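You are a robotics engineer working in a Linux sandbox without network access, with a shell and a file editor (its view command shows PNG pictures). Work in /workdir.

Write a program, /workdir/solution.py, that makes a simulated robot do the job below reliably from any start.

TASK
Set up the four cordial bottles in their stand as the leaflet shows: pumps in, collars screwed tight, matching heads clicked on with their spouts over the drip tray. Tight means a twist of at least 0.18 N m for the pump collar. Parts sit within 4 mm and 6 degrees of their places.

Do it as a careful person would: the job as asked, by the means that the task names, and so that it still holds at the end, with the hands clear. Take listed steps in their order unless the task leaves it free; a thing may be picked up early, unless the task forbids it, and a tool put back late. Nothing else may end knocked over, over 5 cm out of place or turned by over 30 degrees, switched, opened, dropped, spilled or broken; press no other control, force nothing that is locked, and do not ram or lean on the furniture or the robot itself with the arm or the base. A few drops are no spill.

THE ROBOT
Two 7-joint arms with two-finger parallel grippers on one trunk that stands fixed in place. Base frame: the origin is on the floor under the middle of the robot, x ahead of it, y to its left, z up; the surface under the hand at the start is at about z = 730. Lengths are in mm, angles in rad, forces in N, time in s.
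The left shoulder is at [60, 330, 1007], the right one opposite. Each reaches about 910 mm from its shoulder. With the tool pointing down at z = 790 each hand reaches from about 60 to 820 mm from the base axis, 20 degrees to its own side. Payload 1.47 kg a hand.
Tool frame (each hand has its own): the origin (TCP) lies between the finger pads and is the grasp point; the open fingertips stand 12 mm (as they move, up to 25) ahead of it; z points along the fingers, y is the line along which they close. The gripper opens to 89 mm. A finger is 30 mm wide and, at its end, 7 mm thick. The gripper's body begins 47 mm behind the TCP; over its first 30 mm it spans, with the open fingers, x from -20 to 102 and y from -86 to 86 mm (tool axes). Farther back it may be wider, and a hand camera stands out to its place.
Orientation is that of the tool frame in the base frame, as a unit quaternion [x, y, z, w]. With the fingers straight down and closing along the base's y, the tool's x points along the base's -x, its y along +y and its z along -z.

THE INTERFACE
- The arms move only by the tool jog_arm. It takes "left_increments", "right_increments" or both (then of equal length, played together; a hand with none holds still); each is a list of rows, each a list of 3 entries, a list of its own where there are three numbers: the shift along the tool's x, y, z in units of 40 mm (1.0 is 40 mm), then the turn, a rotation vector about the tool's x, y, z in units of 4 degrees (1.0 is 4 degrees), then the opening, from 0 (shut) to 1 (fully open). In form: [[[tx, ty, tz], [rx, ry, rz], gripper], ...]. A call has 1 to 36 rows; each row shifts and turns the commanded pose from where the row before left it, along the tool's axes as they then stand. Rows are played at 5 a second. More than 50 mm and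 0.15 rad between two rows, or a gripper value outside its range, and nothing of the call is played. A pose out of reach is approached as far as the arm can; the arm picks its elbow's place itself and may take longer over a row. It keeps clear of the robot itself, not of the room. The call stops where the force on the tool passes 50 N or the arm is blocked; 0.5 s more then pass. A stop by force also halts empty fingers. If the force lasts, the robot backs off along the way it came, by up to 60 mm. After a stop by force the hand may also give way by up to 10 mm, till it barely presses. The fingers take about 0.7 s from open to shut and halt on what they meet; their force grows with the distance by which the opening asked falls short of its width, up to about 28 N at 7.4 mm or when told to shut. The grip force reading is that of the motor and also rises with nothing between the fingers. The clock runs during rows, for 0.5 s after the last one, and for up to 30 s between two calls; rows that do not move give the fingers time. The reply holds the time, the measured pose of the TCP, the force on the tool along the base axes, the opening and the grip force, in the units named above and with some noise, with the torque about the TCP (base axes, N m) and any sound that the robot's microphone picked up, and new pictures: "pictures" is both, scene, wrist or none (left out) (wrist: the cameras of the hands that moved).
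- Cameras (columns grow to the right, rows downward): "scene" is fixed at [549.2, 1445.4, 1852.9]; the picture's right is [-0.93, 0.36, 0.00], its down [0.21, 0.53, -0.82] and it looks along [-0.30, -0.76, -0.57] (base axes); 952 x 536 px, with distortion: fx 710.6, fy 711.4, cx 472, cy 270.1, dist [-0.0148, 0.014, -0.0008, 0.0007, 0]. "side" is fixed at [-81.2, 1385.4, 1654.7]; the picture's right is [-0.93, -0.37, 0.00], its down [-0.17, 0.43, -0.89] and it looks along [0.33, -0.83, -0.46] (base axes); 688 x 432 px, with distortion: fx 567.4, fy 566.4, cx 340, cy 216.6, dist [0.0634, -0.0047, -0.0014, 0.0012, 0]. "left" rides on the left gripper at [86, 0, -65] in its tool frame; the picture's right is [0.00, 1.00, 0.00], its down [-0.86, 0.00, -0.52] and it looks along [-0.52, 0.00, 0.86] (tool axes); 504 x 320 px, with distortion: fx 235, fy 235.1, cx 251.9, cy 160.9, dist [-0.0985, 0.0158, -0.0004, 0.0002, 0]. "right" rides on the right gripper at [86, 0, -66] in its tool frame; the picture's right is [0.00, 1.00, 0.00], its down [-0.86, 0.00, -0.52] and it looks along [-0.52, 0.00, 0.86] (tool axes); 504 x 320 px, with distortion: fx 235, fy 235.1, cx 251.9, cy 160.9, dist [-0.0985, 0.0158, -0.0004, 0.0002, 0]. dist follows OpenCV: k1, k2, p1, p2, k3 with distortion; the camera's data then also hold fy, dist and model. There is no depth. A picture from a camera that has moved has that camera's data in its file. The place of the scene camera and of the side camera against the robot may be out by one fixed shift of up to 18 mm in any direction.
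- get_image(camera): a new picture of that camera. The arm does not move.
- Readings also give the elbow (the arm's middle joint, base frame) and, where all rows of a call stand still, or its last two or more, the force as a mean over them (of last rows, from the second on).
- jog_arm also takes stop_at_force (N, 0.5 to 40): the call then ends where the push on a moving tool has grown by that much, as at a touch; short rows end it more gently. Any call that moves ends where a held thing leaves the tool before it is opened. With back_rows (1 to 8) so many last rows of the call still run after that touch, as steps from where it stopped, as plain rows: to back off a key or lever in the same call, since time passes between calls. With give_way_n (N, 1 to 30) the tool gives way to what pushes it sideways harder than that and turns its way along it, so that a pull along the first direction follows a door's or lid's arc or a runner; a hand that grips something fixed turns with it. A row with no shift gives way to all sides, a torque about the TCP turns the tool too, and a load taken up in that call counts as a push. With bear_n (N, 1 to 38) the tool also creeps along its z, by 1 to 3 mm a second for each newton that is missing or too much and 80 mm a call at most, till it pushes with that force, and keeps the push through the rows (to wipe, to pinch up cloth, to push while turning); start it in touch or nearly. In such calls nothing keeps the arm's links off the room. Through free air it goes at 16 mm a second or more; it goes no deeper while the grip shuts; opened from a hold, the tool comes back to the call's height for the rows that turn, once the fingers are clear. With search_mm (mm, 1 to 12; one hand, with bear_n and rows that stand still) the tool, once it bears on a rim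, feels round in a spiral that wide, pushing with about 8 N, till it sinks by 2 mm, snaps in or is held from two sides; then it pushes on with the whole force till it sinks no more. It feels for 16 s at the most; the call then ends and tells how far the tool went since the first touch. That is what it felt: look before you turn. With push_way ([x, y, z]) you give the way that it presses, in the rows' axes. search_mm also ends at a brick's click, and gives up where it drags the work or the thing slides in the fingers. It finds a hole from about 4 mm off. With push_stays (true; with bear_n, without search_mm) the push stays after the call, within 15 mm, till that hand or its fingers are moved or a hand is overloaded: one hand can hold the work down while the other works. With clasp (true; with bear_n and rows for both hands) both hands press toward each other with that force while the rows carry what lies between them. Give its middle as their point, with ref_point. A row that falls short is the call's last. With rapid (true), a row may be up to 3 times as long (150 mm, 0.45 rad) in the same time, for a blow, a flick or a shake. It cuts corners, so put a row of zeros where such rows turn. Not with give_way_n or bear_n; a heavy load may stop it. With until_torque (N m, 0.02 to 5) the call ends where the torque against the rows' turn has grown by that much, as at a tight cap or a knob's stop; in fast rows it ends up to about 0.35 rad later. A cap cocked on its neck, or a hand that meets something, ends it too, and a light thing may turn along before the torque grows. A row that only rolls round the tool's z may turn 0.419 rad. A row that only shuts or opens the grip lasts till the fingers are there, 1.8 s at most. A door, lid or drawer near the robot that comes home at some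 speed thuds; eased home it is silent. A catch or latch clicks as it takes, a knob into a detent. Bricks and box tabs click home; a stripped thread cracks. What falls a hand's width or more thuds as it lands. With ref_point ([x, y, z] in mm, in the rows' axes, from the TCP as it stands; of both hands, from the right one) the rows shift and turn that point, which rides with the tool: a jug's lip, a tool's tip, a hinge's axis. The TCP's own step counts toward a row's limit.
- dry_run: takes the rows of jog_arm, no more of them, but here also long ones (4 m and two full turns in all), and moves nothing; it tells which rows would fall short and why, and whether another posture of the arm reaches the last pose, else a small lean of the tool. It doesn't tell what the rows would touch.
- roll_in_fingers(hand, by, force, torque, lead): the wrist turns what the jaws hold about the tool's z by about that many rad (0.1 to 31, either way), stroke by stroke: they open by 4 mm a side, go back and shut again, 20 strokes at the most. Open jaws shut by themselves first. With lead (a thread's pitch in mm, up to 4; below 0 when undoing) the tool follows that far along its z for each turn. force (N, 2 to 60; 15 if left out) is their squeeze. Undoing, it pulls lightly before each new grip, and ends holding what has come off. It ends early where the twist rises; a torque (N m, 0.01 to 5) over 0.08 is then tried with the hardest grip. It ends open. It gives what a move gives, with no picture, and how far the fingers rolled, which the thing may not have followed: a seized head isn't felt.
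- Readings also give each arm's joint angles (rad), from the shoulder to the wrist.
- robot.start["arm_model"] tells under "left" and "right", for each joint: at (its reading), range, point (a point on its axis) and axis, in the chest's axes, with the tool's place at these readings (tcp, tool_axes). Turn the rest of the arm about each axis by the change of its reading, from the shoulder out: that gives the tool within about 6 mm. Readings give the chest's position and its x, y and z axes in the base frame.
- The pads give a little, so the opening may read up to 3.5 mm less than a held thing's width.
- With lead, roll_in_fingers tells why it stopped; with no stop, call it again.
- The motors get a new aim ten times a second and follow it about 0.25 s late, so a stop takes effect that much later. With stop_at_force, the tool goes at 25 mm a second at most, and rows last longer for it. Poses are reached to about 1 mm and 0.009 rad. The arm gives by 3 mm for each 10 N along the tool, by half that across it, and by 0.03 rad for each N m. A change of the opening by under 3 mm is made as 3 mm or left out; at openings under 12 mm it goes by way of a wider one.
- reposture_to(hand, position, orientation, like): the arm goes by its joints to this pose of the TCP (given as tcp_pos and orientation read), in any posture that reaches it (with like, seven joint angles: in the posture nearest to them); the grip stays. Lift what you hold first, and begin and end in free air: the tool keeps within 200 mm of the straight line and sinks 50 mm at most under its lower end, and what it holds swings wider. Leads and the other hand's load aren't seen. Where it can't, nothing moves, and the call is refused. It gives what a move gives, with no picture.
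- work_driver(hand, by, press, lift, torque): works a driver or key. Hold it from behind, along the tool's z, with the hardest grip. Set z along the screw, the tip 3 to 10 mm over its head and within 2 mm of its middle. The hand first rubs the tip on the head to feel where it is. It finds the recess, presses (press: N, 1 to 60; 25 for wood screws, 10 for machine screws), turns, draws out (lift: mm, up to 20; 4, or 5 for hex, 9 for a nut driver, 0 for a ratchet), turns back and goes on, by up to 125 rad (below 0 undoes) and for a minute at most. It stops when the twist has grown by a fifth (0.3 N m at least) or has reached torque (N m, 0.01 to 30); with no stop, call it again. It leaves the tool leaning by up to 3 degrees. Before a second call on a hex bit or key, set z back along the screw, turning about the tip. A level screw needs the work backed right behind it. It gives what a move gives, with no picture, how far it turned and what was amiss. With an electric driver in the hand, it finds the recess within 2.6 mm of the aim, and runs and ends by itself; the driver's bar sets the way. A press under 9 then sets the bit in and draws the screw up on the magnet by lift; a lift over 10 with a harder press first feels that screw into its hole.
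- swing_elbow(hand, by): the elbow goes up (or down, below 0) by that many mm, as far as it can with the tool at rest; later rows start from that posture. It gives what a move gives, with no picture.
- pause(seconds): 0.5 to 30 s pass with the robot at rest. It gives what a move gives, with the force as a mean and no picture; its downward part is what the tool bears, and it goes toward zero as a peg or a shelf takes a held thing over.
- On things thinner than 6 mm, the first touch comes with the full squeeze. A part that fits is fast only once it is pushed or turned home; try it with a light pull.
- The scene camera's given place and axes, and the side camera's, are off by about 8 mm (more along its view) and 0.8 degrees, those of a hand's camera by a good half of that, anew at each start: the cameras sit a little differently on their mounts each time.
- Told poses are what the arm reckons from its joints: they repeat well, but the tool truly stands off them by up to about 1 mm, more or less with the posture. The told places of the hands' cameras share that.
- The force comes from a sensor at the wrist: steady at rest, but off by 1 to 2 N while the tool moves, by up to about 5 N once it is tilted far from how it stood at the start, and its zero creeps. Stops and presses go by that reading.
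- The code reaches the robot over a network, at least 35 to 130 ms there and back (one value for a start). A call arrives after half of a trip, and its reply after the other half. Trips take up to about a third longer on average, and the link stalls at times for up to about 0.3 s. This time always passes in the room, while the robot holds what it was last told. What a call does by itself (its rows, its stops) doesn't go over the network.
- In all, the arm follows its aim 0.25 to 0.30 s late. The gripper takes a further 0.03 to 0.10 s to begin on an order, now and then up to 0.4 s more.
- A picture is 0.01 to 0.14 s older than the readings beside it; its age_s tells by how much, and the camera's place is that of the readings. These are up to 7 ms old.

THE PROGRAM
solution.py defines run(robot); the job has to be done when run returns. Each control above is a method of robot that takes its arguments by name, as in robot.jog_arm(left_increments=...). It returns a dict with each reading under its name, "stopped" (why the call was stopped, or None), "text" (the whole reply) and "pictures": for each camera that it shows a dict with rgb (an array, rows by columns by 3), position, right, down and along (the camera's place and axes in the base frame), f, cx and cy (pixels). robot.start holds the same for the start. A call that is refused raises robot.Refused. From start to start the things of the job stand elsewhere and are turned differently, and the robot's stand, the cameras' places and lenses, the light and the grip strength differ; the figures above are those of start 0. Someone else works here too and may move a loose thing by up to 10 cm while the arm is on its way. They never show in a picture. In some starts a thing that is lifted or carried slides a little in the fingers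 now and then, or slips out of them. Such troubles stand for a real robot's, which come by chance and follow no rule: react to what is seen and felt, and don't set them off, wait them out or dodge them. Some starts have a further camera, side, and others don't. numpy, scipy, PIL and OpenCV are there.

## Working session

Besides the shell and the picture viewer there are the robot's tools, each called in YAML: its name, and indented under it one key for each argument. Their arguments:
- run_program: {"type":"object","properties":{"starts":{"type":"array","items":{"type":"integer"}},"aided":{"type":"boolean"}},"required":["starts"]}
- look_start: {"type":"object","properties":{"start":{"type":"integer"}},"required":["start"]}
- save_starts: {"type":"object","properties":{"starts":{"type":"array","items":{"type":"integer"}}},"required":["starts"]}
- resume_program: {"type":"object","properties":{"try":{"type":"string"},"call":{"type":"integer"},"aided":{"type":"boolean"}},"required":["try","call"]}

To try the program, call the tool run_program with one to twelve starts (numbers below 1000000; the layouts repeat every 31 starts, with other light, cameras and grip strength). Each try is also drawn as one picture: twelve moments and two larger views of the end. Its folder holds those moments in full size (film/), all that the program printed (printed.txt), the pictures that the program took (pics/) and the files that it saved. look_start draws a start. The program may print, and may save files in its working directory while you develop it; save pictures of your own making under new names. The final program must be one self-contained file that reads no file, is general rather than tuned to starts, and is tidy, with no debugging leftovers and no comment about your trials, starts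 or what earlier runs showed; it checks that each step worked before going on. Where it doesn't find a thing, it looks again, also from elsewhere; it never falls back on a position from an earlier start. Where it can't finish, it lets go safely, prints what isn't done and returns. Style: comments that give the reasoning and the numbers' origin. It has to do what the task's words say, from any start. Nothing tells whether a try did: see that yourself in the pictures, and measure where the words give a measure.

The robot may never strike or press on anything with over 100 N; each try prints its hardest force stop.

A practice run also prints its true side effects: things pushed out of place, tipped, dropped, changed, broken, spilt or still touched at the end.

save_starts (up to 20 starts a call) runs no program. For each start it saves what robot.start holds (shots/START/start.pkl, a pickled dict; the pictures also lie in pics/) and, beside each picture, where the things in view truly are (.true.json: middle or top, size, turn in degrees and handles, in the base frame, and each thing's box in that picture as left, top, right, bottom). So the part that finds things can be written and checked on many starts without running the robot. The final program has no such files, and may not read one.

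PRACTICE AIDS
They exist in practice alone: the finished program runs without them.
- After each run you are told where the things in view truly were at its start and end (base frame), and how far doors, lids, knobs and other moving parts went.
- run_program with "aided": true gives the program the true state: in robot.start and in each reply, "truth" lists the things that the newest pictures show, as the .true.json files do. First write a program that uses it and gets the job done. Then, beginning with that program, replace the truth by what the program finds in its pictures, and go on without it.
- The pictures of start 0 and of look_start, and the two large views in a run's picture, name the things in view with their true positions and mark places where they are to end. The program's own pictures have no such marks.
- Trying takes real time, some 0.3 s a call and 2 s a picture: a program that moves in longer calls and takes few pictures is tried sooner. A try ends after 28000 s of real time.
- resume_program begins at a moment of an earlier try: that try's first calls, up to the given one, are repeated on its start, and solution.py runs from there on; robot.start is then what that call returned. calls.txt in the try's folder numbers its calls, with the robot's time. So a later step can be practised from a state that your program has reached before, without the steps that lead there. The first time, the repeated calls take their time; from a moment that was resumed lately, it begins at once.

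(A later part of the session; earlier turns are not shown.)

```bash
cd /workdir && cat src/p5_job.py
```

```text
# ---------------------------------------------------------------- the job

HEIGHT = {BOTTLE: 0, PUMP: 20, COLLAR: 128, HEAD: 171.5}    # of each foot, over the bottle's
ENTERED = {BOTTLE: 20, PUMP: 20, COLLAR: 6, HEAD: 8}        # caught on a rim, a part stands higher than that
TURNS, PITCH, THREAD = 4 * np.pi, 3, 6      # a collar's travel: two turns of 3 mm
TIGHT = 0.25        # N m: the 0.18 asked for, with a margin of twice the sensor's noise
SQUARE = 4          # degrees: the 6 allowed, less what the pictures may be off by
ROUNDS = 12         # so many in a row may get no further before the job is given up


class Job(Hands):
    def __init__(self, robot):
        super().__init__(robot)
        self.pockets = {}                                   # colour: x along the stand
        self.orders = [list(COLOURS) for _ in range(4)]     # the colours, as they are taken in each step
        self.home = {}                                      # where the stand and the rack stood at first
        self.stacks = {colour: [] for colour in COLOURS}    # the parts fitted so far
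        self.turned = collections.Counter()                 # rad, for each colour's collar
        self.tight, self.clicked = set(), set()             # colours

    def read_labels(self, views):
        """Each pocket has its cordial's colour on a label above the tray. Where the labels
        show too poorly to say otherwise, the leaflet's order holds."""
        votes = 0.1 * np.eye(4)
        for view, (number, x) in itertools.product(views, enumerate(POCKET_X)):
            points = apply(self.stand.pose, np.array(
                [(x + along, -12, z) for along in range(-24, 25, 6) for z in range(32, 49, 4)]))
            if apply(inv(self.stand.pose), view.eye[None])[0, 1] < -100:
                pixels = view.project(points)[None]
                seen = sample(view.clear, pixels) * ~self.hidden(view.eye, points, self.known(self.stand))
                votes[number] += [np.mean(seen * sample(view.mask(colour), pixels)) for colour in COLOURS]
        log("labels", votes.round(2).tolist())  #DEV
        order = max(itertools.permutations(range(4)), key=lambda order: votes[range(4), order].sum())
        self.pockets = {COLOURS[colour]: x for colour, x in zip(order, POCKET_X)}

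    def seat(self, shape, colour):
        """Where a part belongs: on the axis of the two below it, and square with the stand."""
        pose = self.stand.pose @ shift(self.pockets[colour], POCKET_Y, POCKET_FLOOR)
        below = [part for part in self.stacks[colour] if HEIGHT[part.shape] < HEIGHT[shape]][-2:]
        if below:
            pose[:3, 3] = np.mean([part.pose[:3, 3] - HEIGHT[part.shape] * UP for part in below], 0)
        return raised(pose, HEIGHT[shape] + THREAD * (shape is COLLAR and colour not in self.tight))

    def next_parts(self, colour):
        """The parts that could go into this pocket next."""
        parts = ([self.bottles[colour]], self.pumps, self.collars, [self.heads[colour]], [])
        return [part for part in parts[len(self.stacks[colour])] if part.base is not self.stand]

    def sight(self, colour, views):
        """Correct the poses of the stand and of what is in this pocket from close views. The
        parts start from the middles of their pockets each time, so that no errors add up."""
        for pocket, stack in self.stacks.items():
            for part in stack:
                part.pose = shift(*(self.seat(BOTTLE, pocket) - part.pose)[:2, 3]) @ part.pose
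        self.review(self.stand, views)
        for part in self.stacks[colour][-2:]:
            self.refit(part, views)

    def adopt(self, part, colour, views, close=True):
        """Count a part as fitted if the views show it in its seat."""
        seat, top, others = self.seat(part.shape, colour), (0, 0, part.shape.high[2], 1), self.known(part)
        guesses = [fitted(part.at(pose), views, shift(*(pose @ top)[:3]), (2, 2, 0.3, 0.01, 0.01, 0.05), others)
                   for pose in (seat, part.pose, *spun(part.at(seat), views)) if pose is not None]
        seen = max(guesses, key=lambda guess: matched(guess, views, others) + 0.04 * (guess is guesses[0]))
        dev_fit("confirm", part.at(seat), seen, agreement(seen, views, others), views, others)  #DEV
        if agreement(seen, views, others) < (THERE if close else SEEN) or norm((seen.pose - seat) @ top) > 6:
            return False
        part.pose = shift(*(seen.pose @ top)[:2], seat[2, 3]) @ turn("z", yaw_of(seen.pose))
        part.base = self.stand
        self.stacks[colour].append(part)
        return True

    def check_places(self, things, views):
        """Also look into the stand: a part may have fallen out of its seat, or into it."""
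        super().check_places(things, views)
        for colour in self.pockets:
            for part in self.stacks[colour][-1:]:
                fast = colour in {COLLAR: self.tight, HEAD: self.clicked}.get(part.shape, ())
                if not self.refit(part, views) and not fast:
                    part.pose = part.base = None
                    self.stacks[colour].pop()
            for part in self.next_parts(colour):
                near = part.pose is None or norm((part.pose - self.seat(part.shape, colour))[:3, 3]) < 25
                if near and not self.holder(part) and self.adopt(part, colour, views, close=False):
                    break

    def draw_stand_near(self):
        """Screwing needs an upright hand, which reaches 685 from its shoulder at the collars' height.
        A stand too far off is drawn nearer, but ends within 50 mm and 30 degrees of its first place."""
        shoulders = np.array([arm.pivots[0, :2] for arm in self.arms])
        pockets = np.array([(x, POCKET_Y, 0) for x in POCKET_X])

        def beyond(pose):
            return norm(apply(pose, pockets)[:, None, :2] - shoulders).min(1).max() - 685

        def free(pose):
            way = np.linspace(apply(self.stand.pose, STAND.skin), apply(pose, STAND.skin), 4)[1:]
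            return (self.gaps(way, self.known(self.stand, *self.riders(self.stand))) > (0, 4, 8)).all()

        if beyond(self.stand.pose) > 0:
            options = [(10 * max(beyond(pose) + 8, 0) + far + abs(spin), pose)
                       for far in (20, 30, 40) for spin in range(-20, 21, 10) for way in ring(far, 0)
                       if free(pose := self.home[self.stand] @ shift(*way) @ turn("z", spin))]
            if options:
                self.slide(self.stand, min(options, key=lambda option: option[0])[1])

    def clear_way(self, wanted, seat):
        """For a part that no hand can get at: move a loose part that is in the way, or else the rack
        or the part itself. One of its own kind is left, as that will go to its own seat meanwhile."""
        for part in self.known(self.stand, self.rack, self.leaflet):
            near = norm(part.middle - wanted.middle) < part.radius + wanted.radius + 40
            if near and not part.base and part.shape is not wanted.shape:
                pose, part.pose = part.pose, None
                stance = self.plan(wanted, wanted.pose, seat)
                part.pose = pose
                if stance.arm and self.plan(part, pose).arm:
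                    self.move_aside(part, stance.arm.hand().at(stance.tool))
                    return
        behind_rack = apply(inv(mat_of(self.rack.pose)), wanted.middle[None])[0, 1] > 15
        if not (behind_rack and self.draw_rack_near(wanted)):
            self.rake(wanted)
            if not self.draw_rack_near(wanted):
                raise Mishap(f"no hand can get at the {wanted.name}")

    def move_aside(self, part, *keep_free):
        self.pick(part, None)
        self.set_down(self.holder(part), None, keep_free=keep_free)

    def draw_rack_near(self, wanted):
        """A hand has to lean over the rack to get at a part behind it, which it can't far off.
        The rack's mat is then drawn 38 mm nearer. It ends near the table's edge, so parts
        on the table there are moved first. Tells whether the rack was drawn."""
        home = mat_of(self.home[self.rack])
        goal = shift(*(raised(home, -38, home[:3, 1]) - self.rack.pose)[:2, 3]) @ self.rack.pose
        if norm((goal - self.rack.pose)[:2, 3]) < 10 or (abs(inv(home) @ wanted.pose)[:2, 3] > (200, 80)).any():
            return False
        for part in self.known(self.stand, self.rack, self.leaflet):
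            local = apply(inv(home) @ part.pose, part.shape.skin)
            if part.lowest < MAT - 3 and ((abs(local[:, 0]) < 145) & (local[:, 1] < -230) & (local[:, 2] < 6)).any():
                self.move_aside(part)
        self.slide(self.rack, goal)
        return norm((goal - self.rack.pose)[:2, 3]) < 10

    def install(self, part, colour):
        """Fetch a part, set it into its seat, and see that it stays there."""
        stance = self.fetch(part, self.seat(part.shape, colour))
        arm, stack, depth = stance.arm, self.stacks[colour], DEPTH[part.shape]
        spin = inv(self.seat(part.shape, colour)) @ stance.tool @ arm.hold
        self.clicked.discard(colour)
        self.turned[colour] = 0

        def tool(height):
            return raised(self.seat(part.shape, colour) @ spin @ inv(arm.hold), height)

        def entered():
            return arm.pose[2, 3] < tool(ENTERED[part.shape])[2, 3]

        self.park(self.other_arm(arm))
        mouth = self.seat(part.shape, colour)[:3, 3] + (depth - 20 * (len(stack) > 1)) * UP
        for attempt in range(3):
            # The part hides its seat at the last, so the first look is from the side.
            views = [self.look_at(arm, mouth, stance.tool, [self.stand] + stack, attempt > 0)]
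            self.sight(colour, views)
            self.travel(arm, tool(depth + 25))
            for _ in range(3):
                arm.jog(tool(depth + 14), stop_at_force=TOUCH)
                views.append(self.view(arm))
                self.sight(colour, views)
                if norm((arm.pose - tool(depth + 14))[:3, 3]) < 3:
                    break
            arm.jog(tool(depth + 4), stop_at_force=TOUCH)
            weight = arm.read("force")
            arm.jog(tool(-6), stop_at_force=TOUCH)
            log("  down: left %.1f" % (arm.pose - tool(0))[2, 3], "lateral", (arm.pose - tool(0))[:2, 3].round(1))  #DEV
            if part.shape is HEAD:
                if self.click(arm, tool(0), weight, entered()):
                    self.clicked.add(colour)
                    break
                self.view(arm)      # the head may have slid up in the fingers
            elif not entered():
                arm.jog(tool(-6), stop_at_force=TOUCH)      # it may only have rubbed
                if attempt and not entered():
                    arm.jog(arm.pose, bear_n=8, search_mm=5, push_way=(-arm.pose[2, :3]).tolist())
            if entered():
                break
            arm.jog(raised(arm.pose, (tool(depth + 25) - arm.pose)[2, 3]))
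        else:
            self.set_down(arm, self.seat(part.shape, colour))       # for a fresh hold
            raise Mishap(f"the {part.name} does not go into its seat")
        self.ease_off(arm, weight)
        self.let_go(arm)
        if not self.adopt(part, colour, [self.view(arm)]):
            raise Mishap(f"the {part.name} did not stay in its seat")

    def click(self, arm, seated, weight, on_stem):
        """Press a head down its stem till it snaps, which takes up to some 35 N; the first
        4 mm go with under half of that. The arm bends aside by 0.1 mm for each N, so each
        step also steers it back over the stem."""
        first = arm.pose[2, 3]
        for _ in range(40):
            reply = arm.jog(shift(*0.6 * (seated - arm.pose)[:2, 3], -1.5) @ arm.pose)
            snapped = "snap" in reply["text"] or "click" in reply["text"]
            push, height = norm(arm.read("force") - weight), arm.pose[2, 3]
            on_stem |= height < first - 1.5
            if snapped or reply["stopped"] or push > (43 if on_stem else 19) or height < seated[2, 3] - 5:
                break
        self.ease_off(arm, weight)
        return snapped

    @staticmethod
    def ease_off(arm, weight):
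        """Take the push off before letting go, or the hand would spring down."""
        pressed = arm.pose
        for _ in range(5):
            push = (arm.read("force") - weight)[2]
            if push < 4:
                break
            arm.jog(shift(*(pressed - arm.pose)[:2, 3], min(push / 2.5, 5)) @ arm.pose)

    def stand_over(self, colour, grasps):
        """Bring an open hand 14 mm short of its hold on the top part in a pocket, looking
        twice on the way. Gives the arm and the tool's pose for that hold."""
        part = self.stacks[colour][-1]
        stances = [self.stance(arm, grasp, part, part.pose, 38) for arm in self.arms for grasp in grasps]
        stance = cheapest(s._replace(cost=s.cost + s.grasp.cost + norm((s.tool - s.arm.pose)[:3, 3]) / 50)
                          for s in stances if s.arm)
        if not stance.arm:
            raise Mishap(f"no hand can stand over the {colour} bottle")
        arm, on_part, views = stance.arm, inv(part.pose) @ stance.tool, []
        self.park(self.other_arm(arm))
        arm.grasp = stance.grasp
        arm.grip(stance.grasp.width + GAPE)
        self.travel(arm, raised(stance.tool, 38))
        for height in (26, 14):
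            views.append(self.view(arm))
            self.sight(colour, views)
            if arm.jog(raised(part.pose @ on_part, height), stop_at_force=TOUCH)["stopped"]:
                raise Mishap(f"the fingers met something over the {colour} bottle")
        return arm, part.pose @ on_part

    def tighten(self, colour):
        """The collar runs free for two turns and then comes tight within 0.1 rad. At 0.35 N m or
        so the whole stand would turn, so the last of the way is gone slowly and with a push
        that holds the stand down. A collar that binds early is cocked, and is turned back."""
        collar = self.stacks[colour][2]
        arm, tool = self.stand_over(colour, grasps(COLLAR)[:1])
        sunk = THREAD * min(self.turned[colour] / TURNS, 1)
        if arm.jog(raised(tool, -sunk), stop_at_force=TOUCH)["stopped"]:
            raise Mishap("the fingers met something on their way to a collar")

        def twist(by, pace, torque):
            start = arm.pose
            stopped = arm.jog(start @ from_step([0, 0, PITCH * by / (2 * np.pi), 0, 0, by]), pace,
                              until_torque=torque)["stopped"]
            self.turned[colour] += to_step(inv(start) @ arm.pose)[5]
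            return "torque" in (stopped or "")

        if (free := TURNS - 0.8 - self.turned[colour]) > 1:
            self.turned[colour] += arm.call("roll_in_fingers", hand=arm.side, by=free, force=20,
                                            torque=0.07, lead=PITCH)["fingers rolled"]
        for _ in range(8):
            joints = arm.read("joint angles")
            joints[6] = 0       # the wrist turns back to its middle
            arm.jog(arm.pose @ turn("z", yaw_of(inv(arm.pose) @ arm.forward(joints[None])[0][0])))
            arm.grip(0)
            if twist(1.4, 0.04, 0.08):
                if self.turned[colour] < TURNS - 3:
                    arm.call("roll_in_fingers", hand=arm.side, by=-1 - self.turned.pop(colour), force=28, lead=-PITCH)
                    break
                weight = arm.read("force")
                arm.jog(raised(arm.pose, -3))
                if twist(0.25, 0.01, TIGHT):
                    collar.pose = raised(collar.pose, -THREAD)
                    self.tight.add(colour)
                self.ease_off(arm, weight)
                break
            arm.grip(arm.grasp.width + GAPE)
        self.let_go(arm)
        if colour not in self.tight:
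            raise Mishap(f"the {colour} bottle's collar did not come tight")
        self.sight(colour, [self.view(arm)])

    def press_home(self, colour):
        """For a head that slides in the grip before it clicks: press it with the shut fingertips."""
        arm, tool = self.stand_over(colour, grasps(HEAD)[:2])
        seated = shift(*self.seat(HEAD, colour)[:3, 3] - tool[:3, 3]) @ raised(tool, HEAD.high[2] + tip_of(0))
        arm.jog(raised(seated, 18))
        arm.grip(0)
        weight = arm.read("force")
        arm.jog(seated, stop_at_force=TOUCH)
        # A head that stays down on its stem under the full push has clicked unheard.
        if self.click(arm, seated, weight, True) or arm.pose[2, 3] < seated[2, 3] + 4:
            self.clicked.add(colour)
        arm.jog(raised(seated, 40))
        if colour not in self.clicked:
            raise Mishap(f"the {colour} head does not click")

    def askew(self, colour):
        """By how many degrees a head's spout is off being square to the tray."""
        return wrap(yaw_of(self.heads[colour].pose) - yaw_of(self.stand.pose))

    def aim_spout(self, colour):
        head = self.heads[colour]
        arm, tool = self.stand_over(colour, grasps(HEAD)[:12])
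        if arm.jog(tool, stop_at_force=TOUCH)["stopped"]:
            raise Mishap(f"the fingers met something on their way to the {head.name}")
        arm.grip(0)
        arm.jog(head.pose @ turn("z", -self.askew(colour)) @ inv(head.pose) @ arm.pose, 0.04, until_torque=0.12)
        head.pose = head.pose @ turn("z", yaw_of(arm.pose @ inv(tool)))
        self.let_go(arm)
        self.sight(colour, [self.view(arm)])
        if abs(self.askew(colour)) > SQUARE:
            raise Mishap(f"the {head.name}'s spout does not stay square to the tray")

    def put(self, colour):
        """Fit the next part; of parts that are all alike, the one in hand or the easiest."""
        parts = self.next_parts(colour)
        loose = [part for part in parts if self.holder(part)] or [part for part in parts if part.pose is not None]
        if not loose:
            raise Mishap(f"no {parts[0].name} is to be seen")
        best, cost = loose[0], np.inf
        for arm in self.arms:
            if arm.load not in (None, best):
                self.set_down(arm, None, [arm.load.lay])
        if not self.holder(best):
            for part in loose:
                plan = self.plan(part, part.pose, self.seat(part.shape, colour), limit=cost)
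                if plan.arm:
                    best, cost = part, plan.cost
            if cost == np.inf:
                return self.clear_way(best, self.seat(best.shape, colour))
            if len(best.failed) > 2:
                self.rake(best)
        return self.install(best, colour)

    def steps_left(self):
        """What is still to do, in the leaflet's order: the way to do it, the colour, and what is amiss."""
        for level, kind in enumerate(("bottle", "pump", "collar", "head")):
            for colour in self.orders[level]:
                fitted_in = len(self.stacks[colour]) > level
                if not fitted_in:
                    yield self.put, colour, f"the {kind} is not in place"
                if kind == "collar" and colour not in self.tight:
                    yield self.tighten, colour, "the collar is not tight"
                if kind == "head" and colour not in self.clicked:
                    yield self.press_home, colour, "the head is not clicked on"
                if kind == "head" and fitted_in and abs(self.askew(colour)) > SQUARE:
                    yield self.aim_spout, colour, "the spout is askew"

    def look_round(self):
        for arm in self.arms:
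            if not arm.load and arm.opening == 0 and arm.width > EMPTY:     # stopped with a hand on the work
                self.let_go(arm)
        views = self.survey()
        if self.stand.pose is None or self.rack.pose is None:
            raise Mishap("the stand or the pump rack is not to be seen")
        self.home.setdefault(self.stand, self.stand.pose)
        if self.rack not in self.home or norm((self.rack.pose - self.home[self.rack])[:2, 3]) > 48:
            self.home[self.rack] = self.rack.pose       # further off than it is ever drawn, someone has moved it
        if not self.pockets:
            self.read_labels(views)
            # The far pockets come first, while the way is open and there is most choice.
            # The bottles come from the left, the other parts from the right.
            for order, arm in zip(self.orders, self.arms + 2 * self.arms[1:]):
                order.sort(key=lambda colour: -norm(self.seat(BOTTLE, colour)[:3, 3] - arm.pivots[0]))
        if any(self.steps_left()) and not any(arm.load for arm in self.arms):
            self.draw_stand_near()

    def work(self):
        """Each round begins with a look at everything. The job is done when that shows
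        nothing left to do; the hands are then high up and clear."""
        lefts = []
        while len(lefts) <= ROUNDS or min(lefts[-ROUNDS:]) < min(lefts[:-ROUNDS]):
            colour = None
            try:
                self.look_round()
                if not any(self.steps_left()):
                    return
                while any(self.steps_left()):
                    step, colour, _ = next(self.steps_left())
                    step(colour)
            except Mishap as mishap:
                print(f"Looking round again: {mishap}.")
                log("MISHAP", mishap)  #DEV
                if not any(arm.load for arm in self.arms):
                    for order in self.orders:       # the other colours go first, and may clear the way
                        order.sort(key=lambda other: other == colour)
            lefts.append(len(list(self.steps_left())))

    def leave(self):
        """Set down what is still held, take the hands clear and tell what is not done."""
        for arm in self.arms:
            try:
                if arm.load:
                    self.set_down(arm, None, [arm.load.lay])
                self.park(arm)
            except Mishap as mishap:
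                print(f"The {arm.side} hand stays where it is: {mishap}.")
        for _, colour, fault in self.steps_left():
            print(f"Not done at the {colour} bottle: {fault}.")


def run(robot):
    job = Job(robot)
    try:
        job.work()
    finally:
        job.leave()
```

```bash
cd /workdir && cat lg.sh; grep -h -E "RESULT" runs/041_*/log.txt | cut -c1-200 | head -70
```

```text
# the recovery-related lines of a dev log
grep -v '\]      \.' $1/log.txt | grep -v "confirm#\|refit#.* \(stand\|pump rack\)\|labels\|DRIFT\|POSTURE" | grep -v "refit#.* \(746.0\|766.0\|874.0\|880.0\|917.5\) y" | grep -v "stock \(stand\|leaflet\|pump rack\)\|stock .* t0.0)" | grep -v "stock .*\(${2:-zzz}\)" | cut -c1-170
[213 447s] RESULT ok pump S[  75 -141] R[-123 -103] z-0 t94 []
[320 659s] RESULT ok collar S[ 68 -86] R[-177  -96] z-0 t7 []
[464 1072s] RESULT FAIL green head unseen ['behead', 'behead', 'behead']
[566 1355s] RESULT ok pump S[  35 -150] R[-125 -144] z6 t85 ['itis']
[720 1782s] RESULT FAIL collar unseen ['beis', 'beis', 'beis']
[889 2298s] RESULT FAIL red head unseen ['behead', 'behead', 'behead']
[1019 2699s] RESULT FAIL pump unseen ['beis', 'beis', 'beis']
[257 546s] RESULT ok pump S[162 -32] R[-151 -116] z-0 t85 ['themet', 'themet']
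[383 847s] RESULT ok collar S[-43 -42] R[-348 -155] z15 t120 ['itis']
[583 1360s] RESULT ok red head S[218   9] R[-96 -72] z-0 t149 ['ithead', 'redcan', 'rakehead']
[744 1749s] RESULT ok pump S[140 -20] R[-169  -93] z19 t85 ['thedid', 'themet']
[847 1949s] RESULT ok collar S[  65 -172] R[-227 -253] z-0 t0 []
[966 2172s] RESULT ok teal head S[  6 103] R[-314   14] z-0 t180 []
[1166 2643s] RESULT ok pump S[398  11] R[ 86 -37] z6 t85 ['rakehad', 'itis', 'thedid']
[183 364s] RESULT ok pump S[ -7 148] R[-309   82] z-0 t85 []
[259 518s] RESULT ok collar S[  27 -208] R[-303 -277] z-0 t0 []
[368 721s] RESULT ok red head S[-105 -146] R[-430 -205] z0 t180 []
[430 845s] RESULT ok pump S[ 123 -162] R[-203 -238] z0 t85 []
[569 1233s] RESULT FAIL collar unseen ['beis', 'beis', 'beis']
[647 1414s] RESULT ok red head S[ -46 -157] R[-371 -221] z0 t180 []
[788 1807s] RESULT FAIL pump unseen ['beis', 'beis', 'beis']
[332 730s] RESULT ok pump S[-58 209] R[-136  -87] z0 t85 ['themet', 'themet', 'themet', 'rakehad']
[604 1545s] RESULT FAIL collar S[-189  459] R[132   3] z-0 t90 ['itis', 'beis', 'themet', 'beis', 'beis', 'beis']
[732 1973s] RESULT FAIL teal head unseen ['behead', 'behead', 'behead']
[961 2596s] RESULT ok pump S[-184  -32] R[-353   81] z19 t85 ['rakehad', 'rakehad', 'rakehad', 'thedid']
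[1529 4010s] RESULT FAIL pump S[-183  -32] R[-353   80] z22 t85 ['rakehad', 'rakehad', 'rakehad', 'rakehad', 'rakehad', 'rakehad', 'rakehad']
[429 955s] RESULT ok pump S[ 22 245] R[ -49 -198] z6 t85 ['thedid', 'thedid', 'thedid', 'rakehad', 'thedid', 'itis']
[577 1358s] RESULT FAIL collar unseen ['beis', 'beis', 'beis']
[895 2431s] RESULT FAIL teal head S[-167   40] R[-211   27] z0 t82 ['tealcan', 'tealcan', 'tealcan', 'tealcan', 'tealcan', 'tealcan', 'tealcan']
[958 2632s] RESULT ok pump S[-80 328] R[ 53 -79] z6 t85 []
[1297 3723s] RESULT FAIL collar unseen ['beis', 'beis', 'thecan', 'itis', 'freearm', 'thedid', 'thecan']
[1363 3935s] RESULT ok red head S[ -4 -66] R[-348  -71] z0 t81 []
[1432 4134s] RESULT ok pump S[-148  442] R[179 -39] z0 t85 []
[180 365s] RESULT ok pump S[206  -2] R[-101 -131] z6 t85 []
[252 517s] RESULT ok collar S[ -45 -122] R[-350 -254] z-0 t0 []
[449 1011s] RESULT ok red head S[158  72] R[-150  -57] z0 t17 ['rakehead', 'redmet', 'redmet']
[607 1392s] RESULT ok pump S[320  74] R[  9 -54] z10 t85 ['itis']
[747 1726s] RESULT ok collar S[271 187] R[-40  59] z-0 t0 []
[842 1918s] RESULT ok teal head S[-34 170] R[-343   78] z-0 t180 []
[909 2062s] RESULT ok pump S[ 167 -104] R[-141 -195] z-0 t85 []
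[254 631s] RESULT FAIL pump unseen ['beis', 'beis', 'beis']
[386 1035s] RESULT FAIL collar unseen ['beis', 'beis', 'beis']
[517 1471s] RESULT FAIL teal head unseen ['behead', 'behead', 'behead']
[594 1667s] RESULT ok pump S[-127  -85] R[-428    7] z-0 t98 []
[691 1862s] RESULT ok collar S[ 114 -132] R[-455 -237] z0 t12 []
[995 2790s] RESULT FAIL red head unseen ['behead', 'behead', 'ithead', 'behead', 'reddid', 'ithead', 'rakehead']
[1073 2963s] RESULT ok pump S[ -6 133] R[-201  -95] z-0 t85 []
[181 375s] RESULT ok pump S[338   8] R[  34 -106] z6 t85 []
[273 561s] RESULT ok collar S[110 166] R[-191   56] z-0 t90 []
[410 836s] RESULT ok teal head S[-106  177] R[-407   71] z0 t180 []
[497 1026s] RESULT ok pump S[-88 134] R[-390   27] z0 t85 []
[722 1722s] RESULT FAIL collar unseen ['beis', 'themet', 'beis', 'beis', 'beis']
[811 1990s] RESULT ok teal head S[153 -60] R[-153 -171] z0 t29 ['rakehead']
[876 2130s] RESULT ok pump S[125 103] R[-214   12] z0 t85 []
```

```bash
cd /workdir && grep -E "stock pump rack|STROKE|RESULT|MISHAP|LIES" runs/041_start57/log.txt | cut -c1-190 | awk '!seen[$3 $4 $5 $6 $7 $8 $9]++' | head -60
```

```text
[29 60s]    stock pump rack (549.9 -179.1 736.0 y90.0 t0.0) agr 0.60 
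[171 340s]    stock pump rack (550.0 -179.2 736.0 y90.0 t0.0) agr 0.57 
[171 340s] LIES pump S[338   8] R[  34 -106] z6 t85 ERR [0.1 0.4 0.8] tilt 85
[181 375s] RESULT ok pump S[338   8] R[  34 -106] z6 t85 []
[238 484s]    stock pump rack (550.0 -179.1 736.0 y90.1 t0.0) agr 0.57 
[238 484s] LIES collar S[110 166] R[-191   56] z-0 t90 ERR [ 0.9  0.2 -0.4] tilt 90
[273 561s] RESULT ok collar S[110 166] R[-191   56] z-0 t90 []
[297 596s] MISHAP setup the green head has slipped out of the fingers
[325 656s]    stock pump rack (550.1 -179.0 736.0 y90.1 t0.0) agr 0.59 
[374 762s]    stock pump rack (549.9 -179.0 736.0 y90.1 t0.0) agr 0.58 
[374 762s] LIES teal head S[-106  177] R[-407   71] z0 t180 ERR [ 0.2 -0.1  0.5] tilt 180
[410 836s] RESULT ok teal head S[-106  177] R[-407   71] z0 t180 []
[470 956s]    stock pump rack (550.2 -179.4 736.0 y90.1 t0.0) agr 0.57 
[470 956s] LIES pump S[-88 134] R[-390   27] z0 t85 ERR [-0.3  0.4  0.8] tilt 85
[497 1026s] RESULT ok pump S[-88 134] R[-390   27] z0 t85 []
[560 1170s]    stock pump rack (550.0 -178.5 736.0 y90.0 t0.0) agr 0.55 
[560 1170s] LIES collar unseen 
[560 1170s] MISHAP no collar is to be seen
[597 1298s]    stock pump rack (550.1 -179.0 736.0 y90.0 t0.0) agr 0.53 
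[597 1298s] LIES collar S[ 18 -31] R[-287 -140] z13 t69 ERR [ 1.1 -0.3  2.2] tilt 0
[609 1349s] MISHAP the fingers met something on their way to the collar
[648 1456s]    stock pump rack (550.1 -178.4 736.0 y90.0 t0.0) agr 0.55 
[685 1589s]    stock pump rack (550.0 -179.1 736.0 y90.0 t0.0) agr 0.55 
[722 1722s]    stock pump rack (550.2 -178.8 736.0 y90.0 t0.0) agr 0.55 
[722 1722s] RESULT FAIL collar unseen ['beis', 'themet', 'beis', 'beis', 'beis']
[764 1838s]    stock pump rack (550.0 -179.4 736.0 y90.1 t0.0) agr 0.56 
[764 1838s] LIES teal head S[153 -60] R[-153 -171] z0 t29 ERR [-0.9  1.5 -1. ] tilt 31
[764 1838s] STROKE teal head (400.5 -39.1 735.1 y-112.6 t28.9) right cost 14 tool (401.8 -17.4 776.0 y174.4 t0.0) way [ -6. -58.   0.] cpu 520
[772 1882s] MISHAP the teal head had to be raked out
[801 1943s]    stock pump rack (560.9 -215.3 736.0 y98.3 t0.0) agr 0.53 
[801 1943s] LIES teal head S[209 -66] R[-158 -168] z0 t28 ERR [-0.5  0.9  0.6] tilt 26
[811 1990s] RESULT ok teal head S[153 -60] R[-153 -171] z0 t29 ['rakehead']
[866 2099s]    stock pump rack (560.7 -215.3 736.0 y98.3 t0.0) agr 0.57 
[866 2099s] LIES pump S[125 103] R[-214   12] z0 t85 ERR [-0.3  0.3  0.8] tilt 85
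[876 2130s] RESULT ok pump S[125 103] R[-214   12] z0 t85 []
```

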